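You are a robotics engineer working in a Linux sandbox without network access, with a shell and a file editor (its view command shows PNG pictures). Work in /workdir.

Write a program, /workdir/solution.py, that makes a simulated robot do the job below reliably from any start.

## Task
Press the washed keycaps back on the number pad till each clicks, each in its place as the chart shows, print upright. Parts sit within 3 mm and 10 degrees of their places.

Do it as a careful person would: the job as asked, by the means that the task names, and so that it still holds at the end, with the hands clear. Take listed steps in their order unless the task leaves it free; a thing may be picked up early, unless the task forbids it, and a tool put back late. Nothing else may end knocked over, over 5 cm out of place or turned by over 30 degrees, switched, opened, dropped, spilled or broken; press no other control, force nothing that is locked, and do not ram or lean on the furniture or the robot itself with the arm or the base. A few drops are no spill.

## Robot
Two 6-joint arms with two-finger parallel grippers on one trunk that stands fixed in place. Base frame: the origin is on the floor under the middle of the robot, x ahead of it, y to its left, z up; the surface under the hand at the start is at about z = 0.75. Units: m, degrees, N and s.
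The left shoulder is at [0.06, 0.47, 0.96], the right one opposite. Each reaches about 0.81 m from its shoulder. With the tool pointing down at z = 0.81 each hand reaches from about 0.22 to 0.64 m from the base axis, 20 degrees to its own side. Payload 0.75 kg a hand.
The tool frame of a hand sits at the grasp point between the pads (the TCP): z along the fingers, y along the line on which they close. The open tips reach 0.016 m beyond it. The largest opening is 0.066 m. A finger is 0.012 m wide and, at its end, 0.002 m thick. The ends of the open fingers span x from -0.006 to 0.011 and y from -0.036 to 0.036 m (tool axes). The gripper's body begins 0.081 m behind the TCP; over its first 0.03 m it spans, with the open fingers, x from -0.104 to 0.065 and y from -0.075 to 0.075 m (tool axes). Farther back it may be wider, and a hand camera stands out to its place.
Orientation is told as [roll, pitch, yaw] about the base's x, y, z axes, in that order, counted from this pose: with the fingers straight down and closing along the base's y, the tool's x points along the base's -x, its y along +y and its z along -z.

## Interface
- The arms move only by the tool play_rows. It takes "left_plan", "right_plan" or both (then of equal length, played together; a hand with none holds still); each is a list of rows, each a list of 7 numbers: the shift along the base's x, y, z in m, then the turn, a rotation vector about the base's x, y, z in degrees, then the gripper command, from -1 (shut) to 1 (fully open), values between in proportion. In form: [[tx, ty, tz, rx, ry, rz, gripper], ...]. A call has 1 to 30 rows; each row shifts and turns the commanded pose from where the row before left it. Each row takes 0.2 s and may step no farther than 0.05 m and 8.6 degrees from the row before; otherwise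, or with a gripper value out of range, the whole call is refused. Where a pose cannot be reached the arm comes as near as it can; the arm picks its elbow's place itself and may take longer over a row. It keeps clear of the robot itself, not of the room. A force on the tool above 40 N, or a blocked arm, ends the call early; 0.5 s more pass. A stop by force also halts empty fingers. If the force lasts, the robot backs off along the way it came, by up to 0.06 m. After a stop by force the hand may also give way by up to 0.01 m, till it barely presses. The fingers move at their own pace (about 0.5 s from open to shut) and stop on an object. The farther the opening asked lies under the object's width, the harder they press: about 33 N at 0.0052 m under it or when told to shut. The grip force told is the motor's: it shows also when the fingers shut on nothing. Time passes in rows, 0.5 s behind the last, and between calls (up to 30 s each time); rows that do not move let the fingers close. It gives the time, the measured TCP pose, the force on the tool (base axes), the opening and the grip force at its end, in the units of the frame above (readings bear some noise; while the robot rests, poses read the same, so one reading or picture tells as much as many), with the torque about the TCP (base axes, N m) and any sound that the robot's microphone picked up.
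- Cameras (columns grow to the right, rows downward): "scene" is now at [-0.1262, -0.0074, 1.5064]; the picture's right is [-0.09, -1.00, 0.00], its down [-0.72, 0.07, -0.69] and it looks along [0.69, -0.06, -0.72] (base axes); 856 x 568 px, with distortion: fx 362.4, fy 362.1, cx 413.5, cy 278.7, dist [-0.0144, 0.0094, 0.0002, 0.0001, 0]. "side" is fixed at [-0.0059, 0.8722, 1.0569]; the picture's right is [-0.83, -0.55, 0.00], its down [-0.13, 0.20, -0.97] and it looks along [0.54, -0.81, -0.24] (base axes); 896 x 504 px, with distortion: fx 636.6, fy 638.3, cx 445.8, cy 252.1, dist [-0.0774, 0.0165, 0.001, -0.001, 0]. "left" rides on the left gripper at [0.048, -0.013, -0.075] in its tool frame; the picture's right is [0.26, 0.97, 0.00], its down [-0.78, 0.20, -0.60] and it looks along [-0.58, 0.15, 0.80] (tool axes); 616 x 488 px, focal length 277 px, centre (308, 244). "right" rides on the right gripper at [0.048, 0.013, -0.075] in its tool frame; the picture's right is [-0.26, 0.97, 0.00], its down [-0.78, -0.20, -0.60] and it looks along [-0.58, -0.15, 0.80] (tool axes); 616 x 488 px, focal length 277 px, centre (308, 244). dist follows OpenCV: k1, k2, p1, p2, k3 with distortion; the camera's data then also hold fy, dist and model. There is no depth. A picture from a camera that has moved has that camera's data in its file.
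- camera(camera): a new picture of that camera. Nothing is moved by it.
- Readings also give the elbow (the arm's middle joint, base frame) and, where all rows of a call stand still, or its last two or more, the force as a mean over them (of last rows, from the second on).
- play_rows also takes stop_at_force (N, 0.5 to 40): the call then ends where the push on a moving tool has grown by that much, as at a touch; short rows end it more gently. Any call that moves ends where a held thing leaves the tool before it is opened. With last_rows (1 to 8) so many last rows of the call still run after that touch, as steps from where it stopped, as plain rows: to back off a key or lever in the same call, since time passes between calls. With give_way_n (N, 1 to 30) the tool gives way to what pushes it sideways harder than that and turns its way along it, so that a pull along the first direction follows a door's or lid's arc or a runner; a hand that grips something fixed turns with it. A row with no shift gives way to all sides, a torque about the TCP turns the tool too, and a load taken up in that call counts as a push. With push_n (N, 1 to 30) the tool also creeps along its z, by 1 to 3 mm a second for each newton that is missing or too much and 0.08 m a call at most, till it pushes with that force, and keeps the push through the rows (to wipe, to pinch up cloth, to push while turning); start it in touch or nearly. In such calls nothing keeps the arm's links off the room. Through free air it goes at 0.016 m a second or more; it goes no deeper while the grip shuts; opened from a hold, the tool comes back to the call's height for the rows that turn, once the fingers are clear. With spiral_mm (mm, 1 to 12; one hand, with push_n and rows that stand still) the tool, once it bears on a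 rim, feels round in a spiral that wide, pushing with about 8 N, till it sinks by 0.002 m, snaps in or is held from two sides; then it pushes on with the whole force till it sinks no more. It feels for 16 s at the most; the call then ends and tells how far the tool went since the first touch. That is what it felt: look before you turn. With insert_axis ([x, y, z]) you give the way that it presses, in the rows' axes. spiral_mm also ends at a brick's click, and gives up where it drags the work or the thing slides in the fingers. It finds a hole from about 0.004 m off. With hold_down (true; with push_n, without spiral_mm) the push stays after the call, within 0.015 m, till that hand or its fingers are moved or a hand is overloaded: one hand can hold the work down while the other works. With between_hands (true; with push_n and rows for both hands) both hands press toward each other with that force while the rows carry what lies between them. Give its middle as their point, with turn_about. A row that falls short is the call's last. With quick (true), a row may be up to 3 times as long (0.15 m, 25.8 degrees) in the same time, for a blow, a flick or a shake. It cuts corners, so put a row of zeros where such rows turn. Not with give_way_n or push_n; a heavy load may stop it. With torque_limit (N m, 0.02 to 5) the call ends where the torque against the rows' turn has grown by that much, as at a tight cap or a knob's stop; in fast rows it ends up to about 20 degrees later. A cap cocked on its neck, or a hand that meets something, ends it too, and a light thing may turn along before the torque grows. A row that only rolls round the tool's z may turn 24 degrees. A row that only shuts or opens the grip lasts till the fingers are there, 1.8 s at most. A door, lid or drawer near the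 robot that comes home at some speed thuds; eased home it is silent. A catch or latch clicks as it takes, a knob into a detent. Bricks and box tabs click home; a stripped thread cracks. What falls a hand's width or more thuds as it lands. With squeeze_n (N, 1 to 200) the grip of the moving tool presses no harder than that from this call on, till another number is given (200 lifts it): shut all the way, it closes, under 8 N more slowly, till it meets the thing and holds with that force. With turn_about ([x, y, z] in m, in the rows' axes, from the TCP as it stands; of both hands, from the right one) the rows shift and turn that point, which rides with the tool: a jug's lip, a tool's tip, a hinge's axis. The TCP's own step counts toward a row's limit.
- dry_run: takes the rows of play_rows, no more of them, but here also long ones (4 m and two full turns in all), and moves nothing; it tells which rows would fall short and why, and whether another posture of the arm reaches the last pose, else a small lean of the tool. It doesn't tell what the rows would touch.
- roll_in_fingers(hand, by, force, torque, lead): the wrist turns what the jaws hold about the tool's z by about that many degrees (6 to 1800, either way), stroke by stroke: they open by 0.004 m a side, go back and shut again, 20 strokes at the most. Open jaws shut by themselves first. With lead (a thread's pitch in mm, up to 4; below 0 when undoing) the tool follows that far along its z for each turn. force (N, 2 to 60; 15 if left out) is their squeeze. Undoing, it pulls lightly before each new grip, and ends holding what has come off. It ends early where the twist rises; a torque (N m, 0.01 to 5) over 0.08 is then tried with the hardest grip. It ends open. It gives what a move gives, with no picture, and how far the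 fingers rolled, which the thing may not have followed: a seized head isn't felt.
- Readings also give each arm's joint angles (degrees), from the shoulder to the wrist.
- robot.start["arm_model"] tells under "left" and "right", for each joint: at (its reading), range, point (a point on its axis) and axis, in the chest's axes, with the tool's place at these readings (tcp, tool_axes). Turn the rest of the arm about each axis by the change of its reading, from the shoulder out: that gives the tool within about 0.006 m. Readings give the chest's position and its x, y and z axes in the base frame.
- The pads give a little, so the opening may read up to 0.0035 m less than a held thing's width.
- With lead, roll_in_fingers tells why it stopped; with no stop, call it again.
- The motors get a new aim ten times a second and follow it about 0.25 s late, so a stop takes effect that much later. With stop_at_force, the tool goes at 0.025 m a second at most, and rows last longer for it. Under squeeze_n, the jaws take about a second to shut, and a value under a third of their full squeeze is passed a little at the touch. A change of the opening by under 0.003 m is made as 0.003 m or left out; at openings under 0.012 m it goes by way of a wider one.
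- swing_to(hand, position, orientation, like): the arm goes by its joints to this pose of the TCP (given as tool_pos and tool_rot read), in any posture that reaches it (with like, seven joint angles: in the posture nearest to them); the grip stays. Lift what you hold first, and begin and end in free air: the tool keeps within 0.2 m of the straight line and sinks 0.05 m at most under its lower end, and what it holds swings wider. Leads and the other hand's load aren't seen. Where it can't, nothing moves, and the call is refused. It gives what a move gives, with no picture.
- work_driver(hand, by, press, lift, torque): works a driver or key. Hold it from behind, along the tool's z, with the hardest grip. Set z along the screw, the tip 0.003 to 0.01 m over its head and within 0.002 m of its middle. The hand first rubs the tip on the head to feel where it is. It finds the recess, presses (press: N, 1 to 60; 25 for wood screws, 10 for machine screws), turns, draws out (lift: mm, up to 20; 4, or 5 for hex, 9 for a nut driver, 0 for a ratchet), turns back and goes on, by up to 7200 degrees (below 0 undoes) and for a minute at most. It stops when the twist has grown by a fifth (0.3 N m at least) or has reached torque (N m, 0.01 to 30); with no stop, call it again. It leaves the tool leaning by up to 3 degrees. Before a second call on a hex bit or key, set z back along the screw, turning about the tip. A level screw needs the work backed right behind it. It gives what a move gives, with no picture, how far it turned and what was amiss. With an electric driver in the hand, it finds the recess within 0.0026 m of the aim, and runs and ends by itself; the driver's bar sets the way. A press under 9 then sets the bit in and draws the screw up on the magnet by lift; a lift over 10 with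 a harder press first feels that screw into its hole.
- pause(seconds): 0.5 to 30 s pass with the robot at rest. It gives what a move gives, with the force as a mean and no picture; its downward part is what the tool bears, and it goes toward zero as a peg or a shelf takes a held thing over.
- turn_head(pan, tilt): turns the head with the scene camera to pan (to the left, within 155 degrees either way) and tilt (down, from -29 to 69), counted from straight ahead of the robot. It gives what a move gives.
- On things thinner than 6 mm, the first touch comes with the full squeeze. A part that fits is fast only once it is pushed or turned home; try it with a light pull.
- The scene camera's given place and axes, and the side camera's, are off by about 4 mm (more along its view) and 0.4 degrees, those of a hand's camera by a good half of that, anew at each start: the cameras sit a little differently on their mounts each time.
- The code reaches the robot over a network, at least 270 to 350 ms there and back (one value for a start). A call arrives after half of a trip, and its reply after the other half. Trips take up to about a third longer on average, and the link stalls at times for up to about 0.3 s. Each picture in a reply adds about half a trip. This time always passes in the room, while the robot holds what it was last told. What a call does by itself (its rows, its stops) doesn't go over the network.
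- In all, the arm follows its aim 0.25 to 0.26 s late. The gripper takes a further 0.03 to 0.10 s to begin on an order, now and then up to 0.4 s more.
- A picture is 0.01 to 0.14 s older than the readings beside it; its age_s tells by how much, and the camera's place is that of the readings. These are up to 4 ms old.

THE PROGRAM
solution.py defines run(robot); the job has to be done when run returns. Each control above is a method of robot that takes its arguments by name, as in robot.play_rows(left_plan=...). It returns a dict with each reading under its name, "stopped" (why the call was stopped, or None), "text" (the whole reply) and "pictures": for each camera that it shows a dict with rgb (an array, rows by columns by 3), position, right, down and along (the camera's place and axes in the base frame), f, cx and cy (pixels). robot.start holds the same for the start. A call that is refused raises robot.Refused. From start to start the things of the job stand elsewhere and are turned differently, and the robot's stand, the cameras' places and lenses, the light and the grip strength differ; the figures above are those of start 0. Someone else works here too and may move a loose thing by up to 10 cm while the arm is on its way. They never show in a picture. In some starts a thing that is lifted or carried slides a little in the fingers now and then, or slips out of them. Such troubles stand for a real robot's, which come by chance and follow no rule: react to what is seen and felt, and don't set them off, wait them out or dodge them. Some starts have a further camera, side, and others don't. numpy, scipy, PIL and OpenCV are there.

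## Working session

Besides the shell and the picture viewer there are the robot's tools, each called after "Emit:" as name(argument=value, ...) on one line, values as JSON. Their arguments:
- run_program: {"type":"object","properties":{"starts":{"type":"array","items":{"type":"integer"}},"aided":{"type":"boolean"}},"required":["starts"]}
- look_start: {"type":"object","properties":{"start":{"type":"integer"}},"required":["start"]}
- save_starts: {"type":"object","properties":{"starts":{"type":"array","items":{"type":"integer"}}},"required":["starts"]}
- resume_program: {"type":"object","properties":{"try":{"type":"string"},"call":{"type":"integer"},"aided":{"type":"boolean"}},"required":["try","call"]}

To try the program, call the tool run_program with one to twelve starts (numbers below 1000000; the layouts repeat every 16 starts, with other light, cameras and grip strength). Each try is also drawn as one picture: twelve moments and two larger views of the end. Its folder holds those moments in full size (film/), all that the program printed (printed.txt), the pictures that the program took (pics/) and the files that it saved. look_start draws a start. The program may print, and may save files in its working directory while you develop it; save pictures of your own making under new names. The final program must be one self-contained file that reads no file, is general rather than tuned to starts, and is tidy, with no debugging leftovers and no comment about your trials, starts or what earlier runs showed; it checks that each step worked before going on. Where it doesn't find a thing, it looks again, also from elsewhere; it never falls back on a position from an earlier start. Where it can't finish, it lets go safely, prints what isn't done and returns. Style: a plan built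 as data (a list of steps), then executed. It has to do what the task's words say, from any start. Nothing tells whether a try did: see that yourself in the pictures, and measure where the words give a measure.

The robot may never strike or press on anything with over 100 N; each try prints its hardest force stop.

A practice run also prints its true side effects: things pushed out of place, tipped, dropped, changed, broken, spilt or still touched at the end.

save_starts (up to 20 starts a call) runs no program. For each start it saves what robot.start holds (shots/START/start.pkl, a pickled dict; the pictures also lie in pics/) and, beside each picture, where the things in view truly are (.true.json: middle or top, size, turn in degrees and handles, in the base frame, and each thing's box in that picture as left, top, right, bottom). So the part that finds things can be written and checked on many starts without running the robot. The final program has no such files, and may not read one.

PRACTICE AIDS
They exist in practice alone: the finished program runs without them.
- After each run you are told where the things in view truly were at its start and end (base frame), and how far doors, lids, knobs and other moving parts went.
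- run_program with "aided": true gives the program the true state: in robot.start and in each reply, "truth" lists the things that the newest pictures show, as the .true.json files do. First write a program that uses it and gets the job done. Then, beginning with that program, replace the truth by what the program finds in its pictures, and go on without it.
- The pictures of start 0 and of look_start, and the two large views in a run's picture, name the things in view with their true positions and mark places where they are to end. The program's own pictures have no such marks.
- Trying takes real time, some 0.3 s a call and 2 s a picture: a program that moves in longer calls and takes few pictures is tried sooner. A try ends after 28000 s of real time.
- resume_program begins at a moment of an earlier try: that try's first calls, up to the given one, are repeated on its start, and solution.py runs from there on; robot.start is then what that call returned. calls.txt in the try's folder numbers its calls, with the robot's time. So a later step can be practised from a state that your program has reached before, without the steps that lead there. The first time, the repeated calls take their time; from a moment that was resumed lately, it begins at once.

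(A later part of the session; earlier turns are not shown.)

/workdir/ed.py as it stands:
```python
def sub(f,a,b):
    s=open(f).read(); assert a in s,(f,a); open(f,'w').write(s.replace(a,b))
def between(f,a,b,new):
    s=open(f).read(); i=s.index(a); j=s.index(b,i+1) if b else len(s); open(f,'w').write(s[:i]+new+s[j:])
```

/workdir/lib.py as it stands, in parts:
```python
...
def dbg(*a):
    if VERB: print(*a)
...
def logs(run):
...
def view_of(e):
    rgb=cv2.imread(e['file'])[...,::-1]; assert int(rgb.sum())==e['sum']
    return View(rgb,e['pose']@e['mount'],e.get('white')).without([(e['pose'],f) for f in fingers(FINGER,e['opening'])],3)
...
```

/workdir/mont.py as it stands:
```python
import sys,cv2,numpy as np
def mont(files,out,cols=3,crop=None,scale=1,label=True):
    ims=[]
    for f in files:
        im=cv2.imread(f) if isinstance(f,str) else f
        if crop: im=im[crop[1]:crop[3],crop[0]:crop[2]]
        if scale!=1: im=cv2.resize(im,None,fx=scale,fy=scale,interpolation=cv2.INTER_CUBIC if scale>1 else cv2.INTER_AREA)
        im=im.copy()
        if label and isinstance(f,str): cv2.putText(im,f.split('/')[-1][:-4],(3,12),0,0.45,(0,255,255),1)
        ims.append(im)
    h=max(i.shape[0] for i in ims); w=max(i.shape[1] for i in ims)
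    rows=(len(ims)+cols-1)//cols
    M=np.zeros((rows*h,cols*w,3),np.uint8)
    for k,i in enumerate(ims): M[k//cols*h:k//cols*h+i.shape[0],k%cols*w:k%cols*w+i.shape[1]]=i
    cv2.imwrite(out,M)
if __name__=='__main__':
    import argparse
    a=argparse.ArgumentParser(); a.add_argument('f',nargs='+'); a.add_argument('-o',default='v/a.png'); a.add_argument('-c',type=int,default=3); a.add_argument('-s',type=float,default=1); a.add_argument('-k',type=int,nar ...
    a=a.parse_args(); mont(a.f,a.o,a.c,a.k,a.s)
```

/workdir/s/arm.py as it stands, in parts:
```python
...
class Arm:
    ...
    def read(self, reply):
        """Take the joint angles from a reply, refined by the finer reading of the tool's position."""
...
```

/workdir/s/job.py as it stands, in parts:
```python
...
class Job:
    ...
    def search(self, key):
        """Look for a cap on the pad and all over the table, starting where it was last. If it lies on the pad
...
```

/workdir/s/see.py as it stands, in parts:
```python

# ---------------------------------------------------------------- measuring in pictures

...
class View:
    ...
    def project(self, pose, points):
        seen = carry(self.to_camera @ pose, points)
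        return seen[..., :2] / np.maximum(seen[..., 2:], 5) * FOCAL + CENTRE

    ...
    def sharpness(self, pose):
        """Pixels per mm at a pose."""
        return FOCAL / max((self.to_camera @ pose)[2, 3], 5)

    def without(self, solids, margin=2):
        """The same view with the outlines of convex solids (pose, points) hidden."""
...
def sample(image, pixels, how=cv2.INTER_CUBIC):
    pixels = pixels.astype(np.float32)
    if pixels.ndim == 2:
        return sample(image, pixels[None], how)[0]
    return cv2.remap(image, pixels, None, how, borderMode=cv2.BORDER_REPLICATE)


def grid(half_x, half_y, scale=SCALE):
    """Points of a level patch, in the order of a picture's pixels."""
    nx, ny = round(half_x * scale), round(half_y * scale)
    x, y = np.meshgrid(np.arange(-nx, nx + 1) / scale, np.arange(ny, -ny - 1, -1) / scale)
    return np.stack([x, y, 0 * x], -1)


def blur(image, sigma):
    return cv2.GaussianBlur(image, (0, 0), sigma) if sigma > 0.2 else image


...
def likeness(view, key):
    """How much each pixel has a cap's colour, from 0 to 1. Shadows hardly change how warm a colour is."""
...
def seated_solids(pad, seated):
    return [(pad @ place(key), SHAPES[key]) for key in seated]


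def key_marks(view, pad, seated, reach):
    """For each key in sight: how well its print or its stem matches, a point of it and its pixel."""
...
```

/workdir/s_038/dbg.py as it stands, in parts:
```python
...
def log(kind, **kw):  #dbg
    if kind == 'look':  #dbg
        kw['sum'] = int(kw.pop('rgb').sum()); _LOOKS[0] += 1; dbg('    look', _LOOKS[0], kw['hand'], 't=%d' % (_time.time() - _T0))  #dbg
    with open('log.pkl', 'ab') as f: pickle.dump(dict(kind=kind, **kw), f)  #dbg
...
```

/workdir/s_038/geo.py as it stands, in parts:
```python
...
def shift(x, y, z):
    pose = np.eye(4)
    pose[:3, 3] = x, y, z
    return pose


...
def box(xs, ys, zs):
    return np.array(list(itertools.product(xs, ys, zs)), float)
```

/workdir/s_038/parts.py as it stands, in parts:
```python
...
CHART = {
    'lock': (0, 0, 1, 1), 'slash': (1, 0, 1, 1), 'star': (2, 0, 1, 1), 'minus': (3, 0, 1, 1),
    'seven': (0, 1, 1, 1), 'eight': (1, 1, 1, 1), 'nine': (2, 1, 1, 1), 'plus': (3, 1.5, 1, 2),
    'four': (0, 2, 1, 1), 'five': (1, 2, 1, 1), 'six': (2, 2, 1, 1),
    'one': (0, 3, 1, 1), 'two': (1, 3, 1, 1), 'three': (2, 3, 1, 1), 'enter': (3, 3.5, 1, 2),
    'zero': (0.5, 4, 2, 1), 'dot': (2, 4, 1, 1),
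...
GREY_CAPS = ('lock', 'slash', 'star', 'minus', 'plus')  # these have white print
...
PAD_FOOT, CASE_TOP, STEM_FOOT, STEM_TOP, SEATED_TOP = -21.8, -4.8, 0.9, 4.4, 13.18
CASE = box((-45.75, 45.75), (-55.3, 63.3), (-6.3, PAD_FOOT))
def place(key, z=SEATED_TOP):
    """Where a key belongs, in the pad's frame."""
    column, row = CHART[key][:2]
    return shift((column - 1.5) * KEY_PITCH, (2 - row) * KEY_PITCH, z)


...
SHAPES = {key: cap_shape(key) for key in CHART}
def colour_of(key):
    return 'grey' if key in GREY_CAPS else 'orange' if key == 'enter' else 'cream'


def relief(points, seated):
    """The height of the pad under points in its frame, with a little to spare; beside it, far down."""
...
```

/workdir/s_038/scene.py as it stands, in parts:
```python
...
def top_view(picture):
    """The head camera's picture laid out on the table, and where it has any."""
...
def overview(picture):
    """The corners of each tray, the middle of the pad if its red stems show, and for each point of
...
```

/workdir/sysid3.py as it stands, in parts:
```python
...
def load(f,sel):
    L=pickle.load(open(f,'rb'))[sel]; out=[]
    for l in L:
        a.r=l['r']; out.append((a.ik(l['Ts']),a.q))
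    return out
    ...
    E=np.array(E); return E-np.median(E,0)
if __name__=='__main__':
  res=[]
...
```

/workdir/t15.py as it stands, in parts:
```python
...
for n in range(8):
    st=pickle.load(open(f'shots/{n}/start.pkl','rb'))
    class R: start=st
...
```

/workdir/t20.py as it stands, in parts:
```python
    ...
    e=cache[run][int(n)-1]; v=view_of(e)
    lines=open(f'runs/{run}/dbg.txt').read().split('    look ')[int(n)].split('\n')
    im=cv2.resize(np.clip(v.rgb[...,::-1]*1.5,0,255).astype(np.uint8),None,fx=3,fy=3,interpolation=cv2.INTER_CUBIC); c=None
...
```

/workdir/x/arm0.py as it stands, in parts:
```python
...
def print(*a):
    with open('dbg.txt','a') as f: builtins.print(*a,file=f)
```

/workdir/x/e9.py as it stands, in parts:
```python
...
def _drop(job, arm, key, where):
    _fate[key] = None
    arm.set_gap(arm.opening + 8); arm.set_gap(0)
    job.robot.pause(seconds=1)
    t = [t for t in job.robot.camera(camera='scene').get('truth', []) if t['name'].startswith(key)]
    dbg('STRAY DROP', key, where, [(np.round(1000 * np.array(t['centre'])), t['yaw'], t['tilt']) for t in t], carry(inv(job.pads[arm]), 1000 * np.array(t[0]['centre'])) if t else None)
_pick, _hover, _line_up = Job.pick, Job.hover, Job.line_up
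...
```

View /workdir/v/a.png

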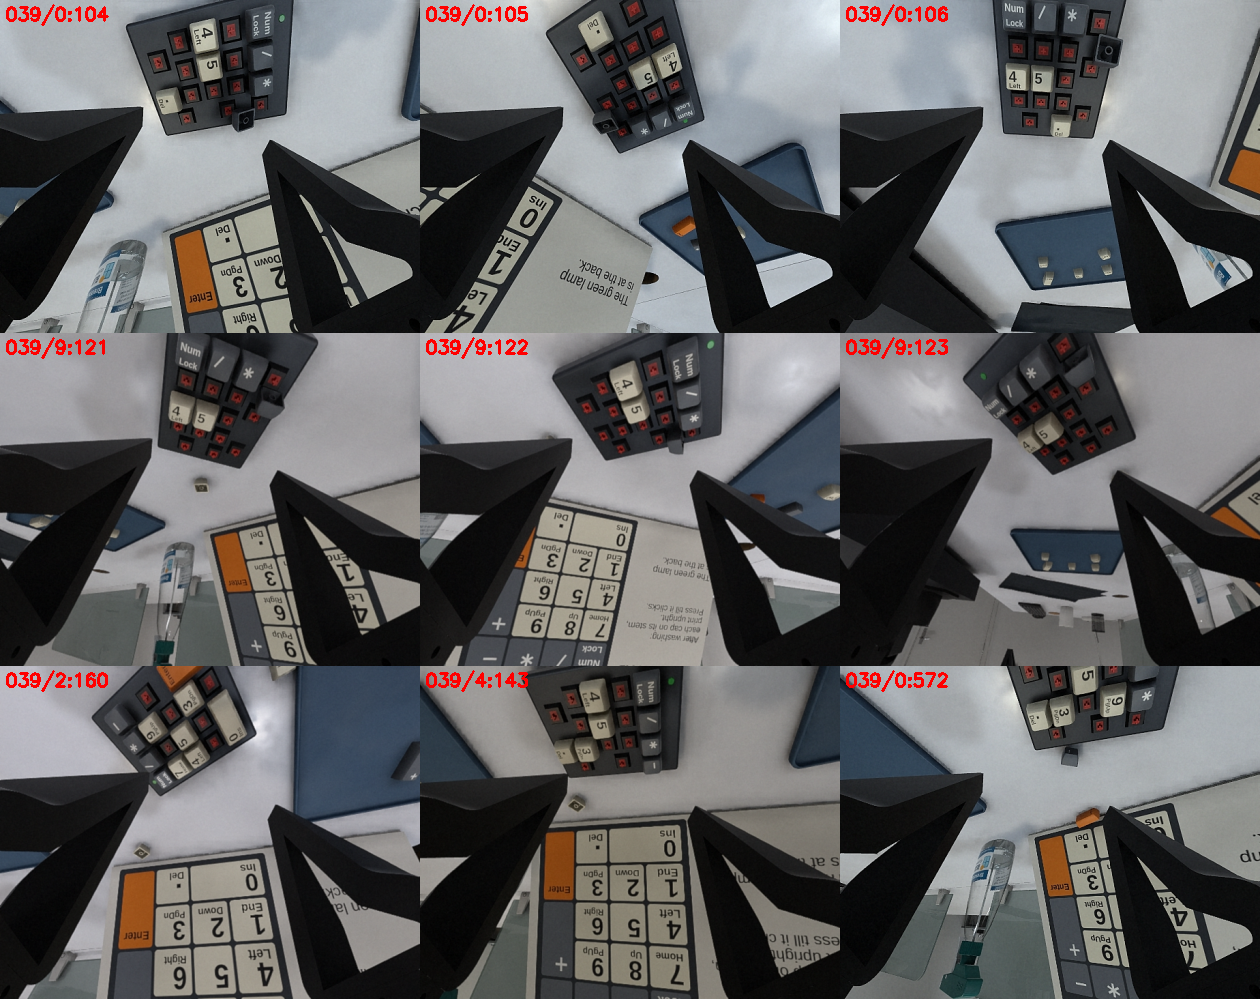

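```bash
cd /workdir && cat > t21.py <<'E'
exec(open('lib.py').read())
ims=[]
for n in range(16):
    s=pickle.load(open(f'shots/{n}/start.pkl','rb')); p=s['pictures']['scene']
    trays,pad,room=overview(p); top,_=top_view(p)
    far=np.vstack([t[np.argsort(t[:,0])[2:]] for t in trays]); wall=np.polyfit(far[:,1],far[:,0],1)
    im=cv2.resize(np.clip(top[...,::-1],0,255).astype(np.uint8),None,fx=2,fy=2)
    for d,c in (0,(0,255,0)),(45,(0,255,255)),(70,(0,0,255)):
        pts=np.array([[np.polyval(wall,y)+d-200,800-y] for y in (-600,600)]); cv2.line(im,*[tuple(map(int,q)) for q in pts],c,1)
    im=np.ascontiguousarray(np.rot90(im))[120:520,250:1130]; im=cv2.resize(im,None,fx=0.48,fy=0.48,interpolation=cv2.INTER_AREA)
    cv2.putText(im,f'{n} {len(trays)}',(5,20),0,0.6,(0,0,255),2); ims.append(im)
mont(ims[:15],'v/a.png',3)
E
python t21.py; ls shots/*/pics | grep -c side
```

```text
48
```

View /workdir/v/a.png

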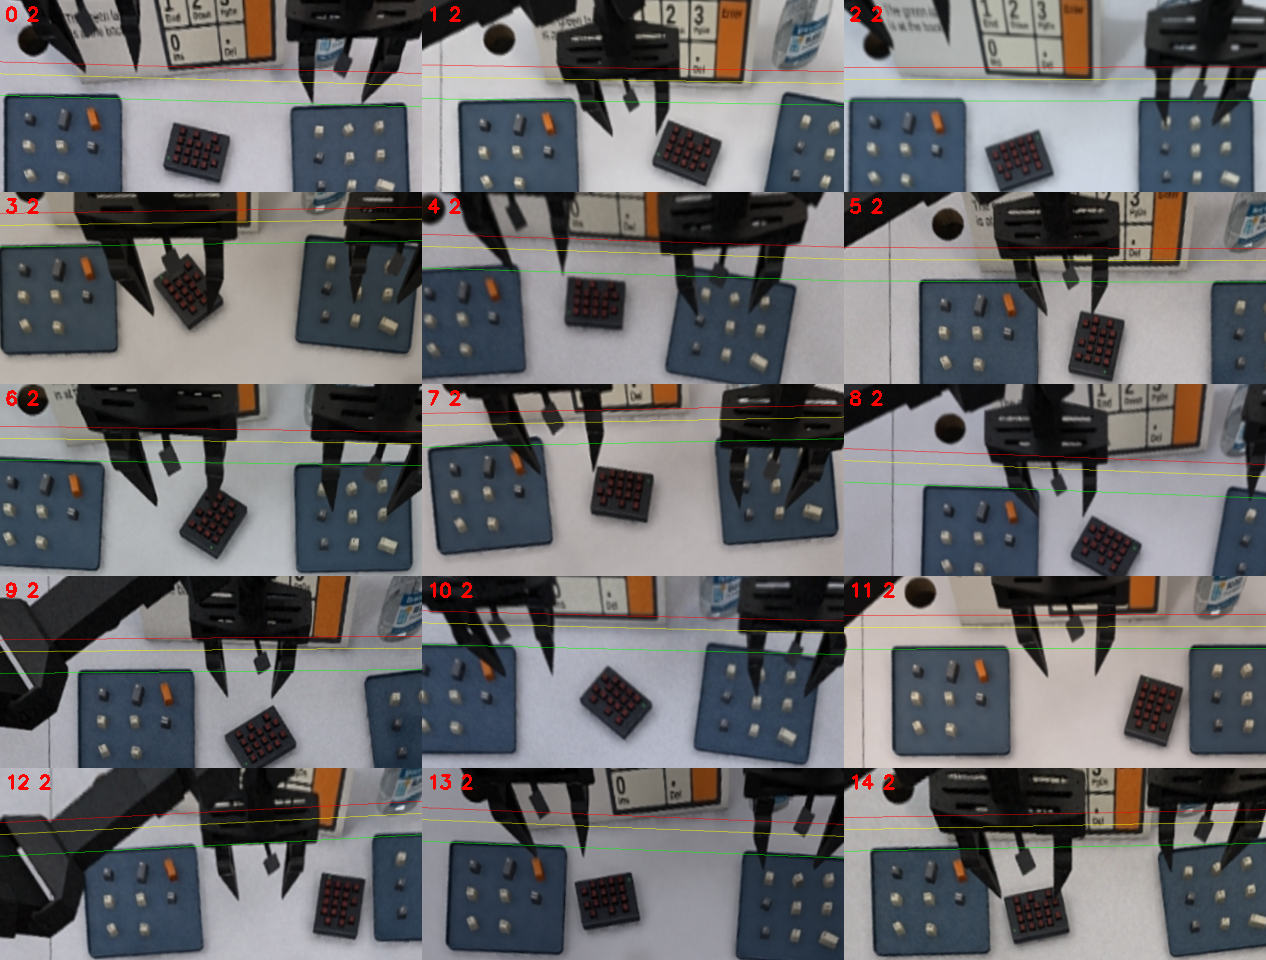

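View /workdir/start0/pics/000_side.png

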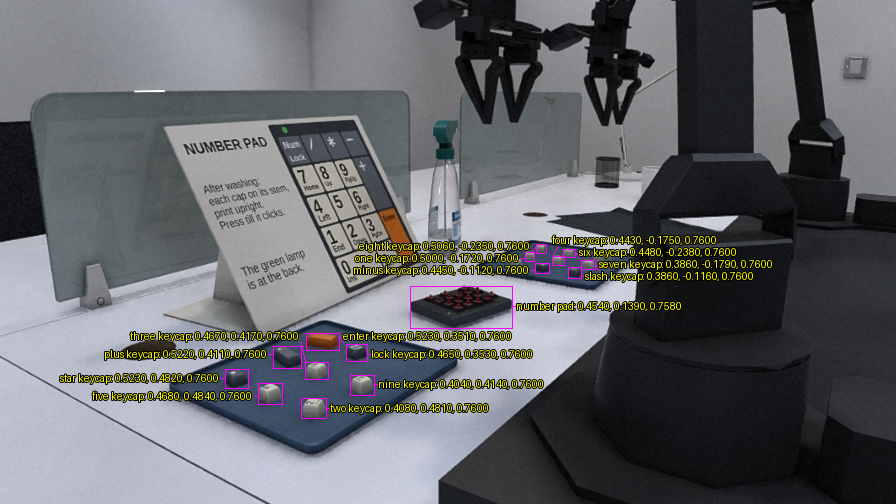

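```bash
cd /workdir && cat > ds2.py <<'E'
exec(open('lib.py').read())
import re
def pad_cases(runs):
    out=[]
    for run in runs:
        L=logs(run); looks=[e for e in L if e['kind']=='look']
        idx={id(e):i for i,e in enumerate(L)}
        lines=open(f'runs/{run}/dbg.txt').read().split('\n'); drop=None; n=0
        for i,l in enumerate(lines):
            if l.startswith('    look'): n=int(l.split()[1])
            if l.startswith('STRAY DROP'):
                m=re.search(r'\], ?([-0-9.]+), (\d+)\)\] \[(.*)\]',l.replace(']),','],'))
                drop=(l.split()[2],None if not m else np.array(m.group(3).split(),float),None if not m else int(m.group(2)))
            if l.startswith('      stray') and drop:
                j=idx[id(looks[n-1])]; pads=L[j+1:j+4]
                if all(p['kind']=='pad' for p in pads):
                    out.append(dict(run=run,n=n,key=drop[0],truth=drop[1],tilt=drop[2],old=l,seated=pads[0]['seated'],sights=[(e,p['pose']) for e,p in zip(looks[n-3:n],pads)]))
                drop=None
    return out
if __name__=='__main__':
    C=pad_cases(['039_start%d'%n for n in (0,2,4,6,7,9)]); pickle.dump(C,open('padcases.pkl','wb'))
    for c in C: print(c['run'],c['n'],c['key'],c['truth'],c['tilt'],c['old'])
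E
python ds2.py
```

```text
039_start0 52 dot None None       stray 0.27 [-22.34 -68.83 -11.77]
039_start0 79 slash [-101.23  -30.58  -15.67] 97       stray -0.00 [26.52 -9.04  2.96]
039_start0 106 minus [39.35 17.77  4.58] 151       stray -0.00 [26.66 -9.09  2.97]
039_start0 531 nine [23.07 16.98  4.75] 145       stray 0.86 [22.47 21.18  3.08]
039_start0 571 enter [175.16 -11.53  -8.31] 97       stray -0.57 [-61.84 -37.44 -10.88]
039_start2 50 dot None None       stray 0.91 [ 13.06 -46.83   6.21]
039_start2 159 one [-111.99  147.42  -12.19] 180       stray -0.03 [-10.28 -35.48  19.41]
039_start4 39 star [ 27.99  88.82 -16.26] 97       stray 0.40 [ 28.78  77.44 -11.13]
039_start4 142 nine [ 86.11 -62.22 -22.25] 180       stray -0.10 [-19.22   0.78  13.33]
039_start4 213 zero None None       stray -0.08 [-23.57   6.76  11.83]
039_start6 31 lock [-64.94 107.01 -12.73] 0       stray -0.00 [28.87 -8.16  2.76]
039_start6 48 star [ -5.47  81.91 -12.97] 97       stray 0.54 [ -4.8   76.72 -12.56]
039_start6 149 three [ 9.3  -7.58  8.42] 100       stray 0.90 [  9.5  -12.     6.95]
039_start6 187 seven [-70.89 -28.59 -14.95] 180       stray 0.18 [-62.   -31.33  -9.47]
039_start6 220 enter [ 63.6  -37.42 -20.64] 97       stray 0.03 [ 62.   -45.43  -9.66]
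039_start7 24 four [-23.26  -0.66   5.97] 44       stray 0.92 [-22.12  -3.53   6.09]
039_start7 58 star [19.62 39.57  4.83] 137       stray 0.27 [13.33 35.67  7.57]
039_start7 104 slash [ 12.52 117.8  -16.86] 180       stray -0.00 [33.01 -9.92  2.73]
039_start7 178 three [24.7  -8.12  2.37] 97       stray 0.97 [23.07 -9.04  3.13]
039_start7 204 nine [16.91 16.55  5.  ] 43       stray 0.98 [16.4  16.16  6.27]
039_start7 236 seven [-7.19 54.12  2.34] 97       stray 0.84 [-6.11 54.53  5.78]
039_start9 19 four [ -45.29 -142.77  -24.75] 0       stray -0.44 [-59.36  72.36 -12.2 ]
039_start9 62 dot None None       stray -0.26 [-36.    -1.43  15.68]
039_start9 123 minus [37.47 26.88  1.64] 97       stray 0.00 [30.21 24.38  2.93]
```

```bash
cd /workdir && cat > t22.py <<'E'
exec(open('lib.py').read())
C=pickle.load(open('padcases.pkl','rb')); ims=[]
for c in C:
    if (c['run'][-1],c['n']) in (('0',106),('9',123),('7',58)):
        for e,pad in c['sights']:
            v=view_of(e); px=v.project(pad,c['truth']); im=np.clip(v.rgb[...,::-1]*2,0,255).astype(np.uint8)
            im=cv2.getRectSubPix(im,(140,110),tuple(px)); ims.append(cv2.resize(im,None,fx=3,fy=3,interpolation=cv2.INTER_CUBIC))
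mont(ims,'v/a.png',3)
E
python t22.py
```

```text
(no output)
```

View /workdir/v/a.png

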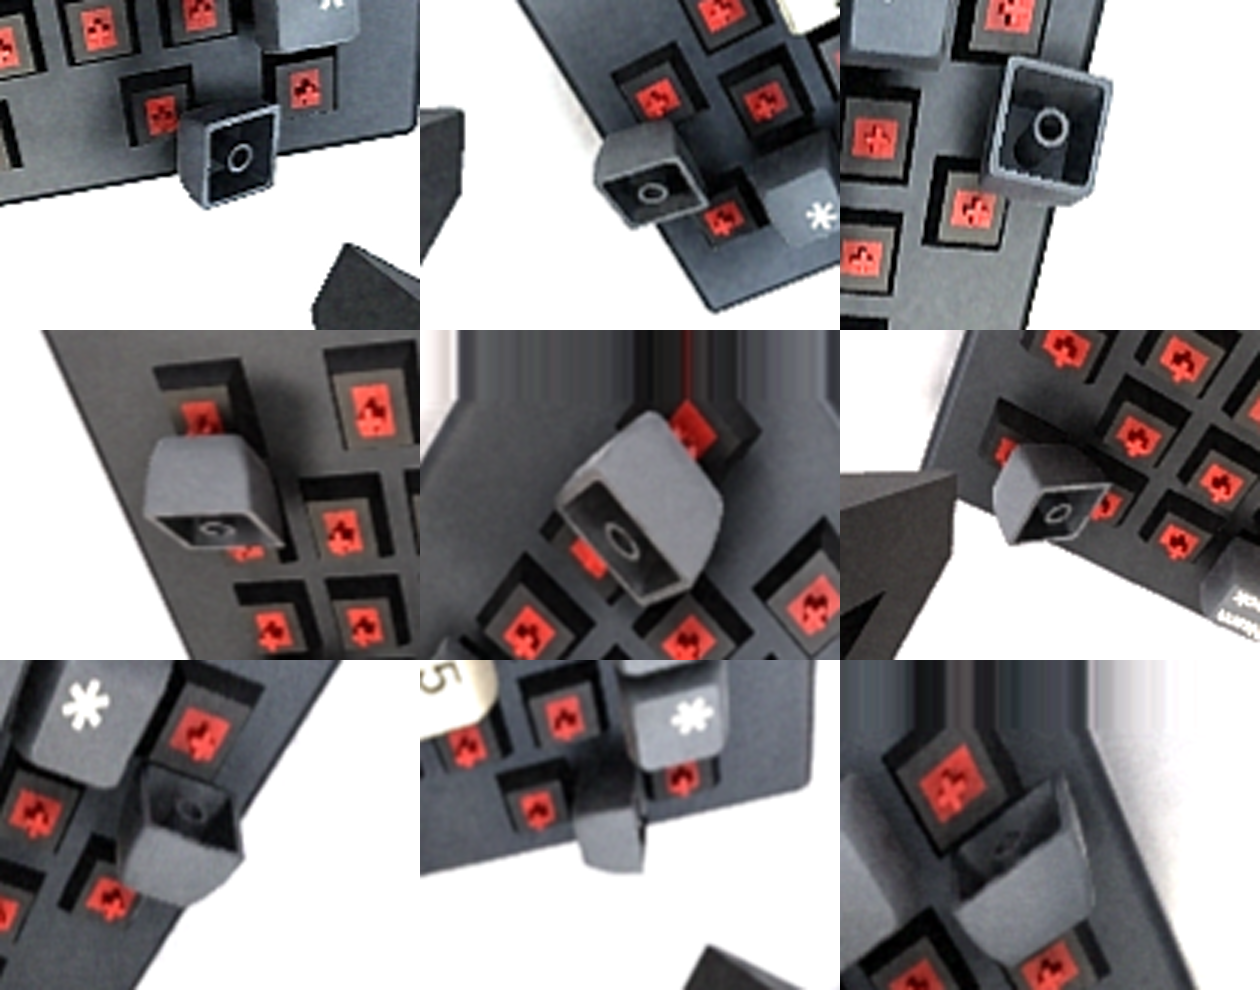

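```bash
cd /workdir && cat > t23.py <<'E'
exec(open('lib.py').read())
C=pickle.load(open('padcases.pkl','rb')); ims=[]
SWITCH = np.vstack([box((-7.5, 7.5), (-7.5, 7.5), (CASE_TOP,)), box((-6, 6), (-6, 6), (STEM_FOOT,)), box((-2, 2), (-2, 2), (STEM_TOP,))])
def oddness(view, key, pad, seated, caps):
    alike = [(pose, SHAPES[other]) for other, pose in (caps | {other: pad @ place(other) for other in seated}).items()
             if colour_of(other) == colour_of(key)]
    colour = likeness(view, key)
    odd = view.without(alike + [(pad, CASE), (pad @ shift(0, 0, 2), CASE)] * (key in GREY_CAPS), 3).free
    if key in GREY_CAPS:
        smooth = view.without([(pad @ place(other, 0), SWITCH) for other in CHART] + seated_solids(pad, seated), 3).free
        top = 1 - view.without([(pad @ shift(0, 0, CASE_TOP), CASE * [0.94, 0.95, 0])], 1).free
        slope = norm(np.gradient(np.log(blur(view.grey, 0.8) + 15)), axis=0)
        odd = odd + top * smooth * cv2.dilate(np.clip(slope / 0.03 - 1, 0, 1), np.ones((5, 5)))
    odd = odd * colour
    for score, point, _ in key_marks(view, pad, seated, 1).values():
        middle = np.round(view.project(pad, point)).astype(int).tolist()
        cv2.circle(odd, middle, round(4 * view.sharpness(pad)), float(np.clip(5 * (0.75 - score), 0, 1)), -1)
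    s=view.sharpness(pad)
    return blur(odd, 5 * s) - A*blur((1 - colour) * view.free, 2.5 * s), odd
A=float(os.environ.get('A',0.5))
def find_stray(sights, key, points, seated, caps):
    scores = np.mean([sample(oddness(view, key, pad, seated, caps)[0], view.project(pad, points), cv2.INTER_LINEAR) for view, pad in sights], 0)
    best = scores > 0.8*scores.max() if scores.max()>0 else scores==scores.max()
    best &= norm(points - points.reshape(-1, 3)[scores.argmax()], axis=-1) < 20
    return scores.max(), points[best].mean(0)
for c in C:
    S=[(view_of(e),pad) for e,pad in c['sights']]
    points = grid(90, 100, 0.5).reshape(-1, 1, 3) + [0, 4, 0] + box((0,), (0,), range(3, 14, 2))
    points[..., 2] += np.maximum(relief(points, c['seated']), PAD_FOOT)
    sc,p=find_stray(S,c['key'],points,c['seated'],{})
    g=find_stray(S,'minus',points,c['seated'],{}) if c['key'] not in GREY_CAPS else None
    print(c['run'][-1],c['n'],c['key'],c['truth'],'%.2f'%sc,p,'' if c['truth'] is None else 'err %.0f'%norm((p-c['truth'])[:2]), '| grey %.2f %s'%g if g else '')
    if (c['run'][-1],c['n']) in (('0',106),('9',123),('7',104)):
        for v,pad in S:
            o=oddness(v,c['key'],pad,c['seated'],{})[1]; im=np.clip(v.rgb[...,::-1]*1.5,0,255); im[...,1]+=o*150
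            ims.append(cv2.resize(cv2.getRectSubPix(np.clip(im,0,255).astype(np.uint8),(280,220),tuple(v.project(pad,np.zeros(3)))),None,fx=1.5,fy=1.5))
mont(ims,'v/a.png',3)
E
python t23.py
```

```text
0 52 dot None 0.42 [-22.51 -70.18 -13.37]  | grey 0.24 [35.67 -2.94  3.  ]
0 79 slash [-101.23  -30.58  -15.67] 0.31 [ -5.04 -36.05   3.31] err 96 
0 106 minus [39.35 17.77  4.58] 0.55 [33.18 22.97  2.93] err 8 
0 531 nine [23.07 16.98  4.75] 0.87 [21.46 20.51  4.23] err 4 | grey 0.48 [43.16 22.55 -1.13]
0 571 enter [175.16 -11.53  -8.31] -0.17 [-28.  -18.    7.4] err 203 | grey 0.77 [ 61.32 -20.52 -14.08]
2 50 dot None 0.90 [ 12.6  -46.77   6.25]  | grey 0.27 [ 25.94 -44.51   2.87]
2 159 one [-111.99  147.42  -12.19] 0.18 [-10.47 -91.3  -13.91] err 259 | grey 0.44 [29.08 23.05  3.02]
4 39 star [ 27.99  88.82 -16.26] 0.45 [ 31.01  80.01 -14.03] err 9 
4 142 nine [ 86.11 -62.22 -22.25] 0.63 [ 88.13 -65.23 -11.67] err 4 | grey 0.35 [-41.47   3.42   0.82]
4 213 zero None 0.58 [ 88.21 -64.15 -12.44]  | grey 0.34 [-41.59   8.29   1.62]
6 31 lock [-64.94 107.01 -12.73] 0.30 [35.19 55.19 -0.04] err 113 
6 48 star [ -5.47  81.91 -12.97] 0.60 [ -4.95  78.32 -13.67] err 4 
6 149 three [ 9.3  -7.58  8.42] 0.85 [  9.35 -10.35   8.55] err 3 | grey 0.49 [-16.81  53.56   2.84]
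6 187 seven [-70.89 -28.59 -14.95] 0.47 [-69.35 -33.41 -13.79] err 5 | grey 0.37 [35.6  21.66  2.94]
6 220 enter [ 63.6  -37.42 -20.64] 0.42 [ 70.55 -37.78 -13.85] err 7 | grey 0.41 [ 50.92 -37.95 -13.79]
7 24 four [-23.26  -0.66   5.97] 0.91 [-20.37  -4.4    7.11] err 5 | grey 0.17 [-47.4 -44.7 -16.2]
7 58 star [19.62 39.57  4.83] 0.45 [27.45 24.25  0.78] err 17 
7 104 slash [ 12.52 117.8  -16.86] 0.41 [ 22.44 103.    -9.8 ] err 18 
7 178 three [24.7  -8.12  2.37] 0.95 [23.1  -8.79  3.31] err 2 | grey 0.42 [41.69 33.24  1.48]
7 204 nine [16.91 16.55  5.  ] 0.96 [16.79 15.32  6.56] err 1 | grey 0.44 [39.1  30.37  1.65]
7 236 seven [-7.19 54.12  2.34] 0.83 [-6.58 54.83  3.55] err 1 | grey 0.41 [36.34 28.03  1.36]
9 19 four [ -45.29 -142.77  -24.75] -0.09 [-90.   96.   -8.8] err 243 | grey 0.19 [-43.08  -8.8    0.91]
9 62 dot None 0.32 [ 11.25 -95.75  -9.55]  | grey 0.33 [-42.38   1.52   1.44]
9 123 minus [37.47 26.88  1.64] 0.65 [31.46 26.44  2.49] err 6 
```

View /workdir/v/a.png

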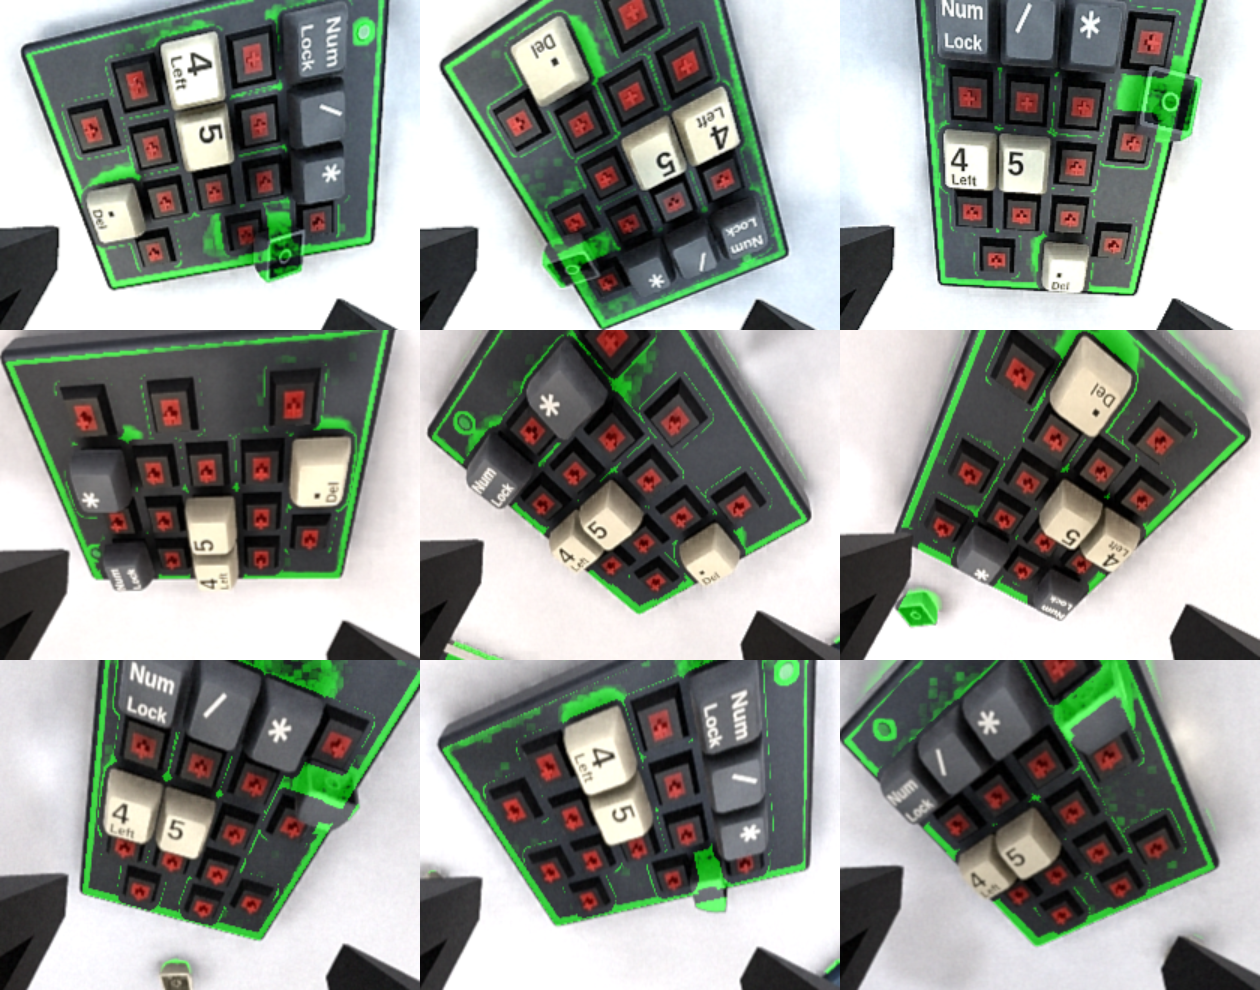

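```bash
cd /workdir && python - <<'E'
from ed import *
between('t23.py','def oddness','A=float','''def oddness(view, key, pad, seated, caps):
    alike = [(pose, SHAPES[other]) for other, pose in (caps | {other: pad @ place(other) for other in seated}).items()
             if colour_of(other) == colour_of(key)]
    colour = likeness(view, key)
    odd = view.without(alike + [(pad, CASE), (pad @ shift(0, 0, 2), CASE)] * (key in GREY_CAPS), 3).free
    if key in GREY_CAPS:
        smooth = view.without([(pad @ place(other, 0), SWITCH) for other in CHART] + seated_solids(pad, seated), 3).free
        top = view.free - view.without([(pad @ shift(0, 0, CASE_TOP), CASE * [0.88, 0.88, 0])], 1).free
        slope = norm(np.gradient(np.log(blur(view.grey, 0.8) + 15)), axis=0)
        odd = odd + cv2.dilate(top * smooth * np.clip(slope / 0.04 - 1, 0, 1), np.ones((7, 7)))
    for score, point, _ in key_marks(view, pad, seated, 1).values():
        if score < 0.8:
            middle = np.round(view.project(pad, point)).astype(int).tolist()
            cv2.circle(odd, middle, round(5 * view.sharpness(pad)), float(min(4 * (0.85 - score), 1)), -1)
    odd = odd * colour
    s=view.sharpness(pad)
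    return blur(odd, 5 * s) - A*blur((1 - colour) * view.free, 2.5 * s), odd
''')
E
A=1 python t23.py
```

```text
0 52 dot None 0.32 [-22.9  -70.9  -13.83]  | grey 0.05 [27.81 -3.53  2.23]
0 79 slash [-101.23  -30.58  -15.67] 0.36 [ -4.51 -33.33   2.83] err 97 
0 106 minus [39.35 17.77  4.58] 0.61 [30.99 22.58  2.87] err 10 
0 531 nine [23.07 16.98  4.75] 0.87 [21.17 20.19  4.43] err 4 | grey 0.44 [41.53 22.65  1.06]
0 571 enter [175.16 -11.53  -8.31] -0.19 [-28.  -18.    7.4] err 203 | grey 0.75 [ 61.81 -20.81 -14.09]
2 50 dot None 0.92 [ 12.3  -46.43   6.37]  | grey 0.18 [ 26.   -42.17   3.16]
2 159 one [-111.99  147.42  -12.19] 0.07 [-10.86 -90.07 -13.66] err 258 | grey 0.43 [27.34 24.21  2.88]
4 39 star [ 27.99  88.82 -16.26] 0.40 [ 30.23  79.86 -13.84] err 9 
4 142 nine [ 86.11 -62.22 -22.25] 0.62 [ 88.33 -65.   -11.43] err 4 | grey 0.30 [ -6.1  -34.81   1.91]
4 213 zero None 0.57 [ 88.38 -63.54 -11.84]  | grey 0.30 [ -6.15 -34.55   1.95]
6 31 lock [-64.94 107.01 -12.73] 0.11 [-65.44  96.56 -14.47] err 10 
6 48 star [ -5.47  81.91 -12.97] 0.54 [ -5.06  78.92 -13.83] err 3 
6 149 three [ 9.3  -7.58  8.42] 0.86 [  9.15 -10.36   8.61] err 3 | grey 0.39 [24.19 -3.07  2.98]
6 187 seven [-70.89 -28.59 -14.95] 0.43 [-69.32 -33.23 -13.54] err 5 | grey 0.26 [29.74 24.    2.92]
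6 220 enter [ 63.6  -37.42 -20.64] 0.32 [ 70.47 -37.57 -13.56] err 7 | grey 0.26 [28.56 23.84  2.01]
7 24 four [-23.26  -0.66   5.97] 0.92 [-20.41  -4.62   7.14] err 5 | grey 0.04 [-20.   51.   -1.8]
7 58 star [19.62 39.57  4.83] 0.45 [21.36 31.54  5.27] err 8 
7 104 slash [ 12.52 117.8  -16.86] 0.31 [ 22.67 103.56  -9.47] err 17 
7 178 three [24.7  -8.12  2.37] 0.96 [23.02 -8.62  3.43] err 2 | grey 0.41 [28.54 25.86  1.01]
7 204 nine [16.91 16.55  5.  ] 0.96 [16.73 15.24  6.5 ] err 1 | grey 0.45 [31.69 23.22  3.3 ]
7 236 seven [-7.19 54.12  2.34] 0.83 [-6.64 54.74  3.87] err 1 | grey 0.49 [26.76 23.09  2.41]
9 19 four [ -45.29 -142.77  -24.75] -0.23 [-90.   96.   -8.8] err 243 | grey 0.04 [-25.    51.    -1.47]
9 62 dot None 0.21 [ 11.2 -96.   -9.2]  | grey 0.19 [-41.21  34.74   1.94]
9 123 minus [37.47 26.88  1.64] 0.73 [29.47 26.22  2.57] err 8 
```

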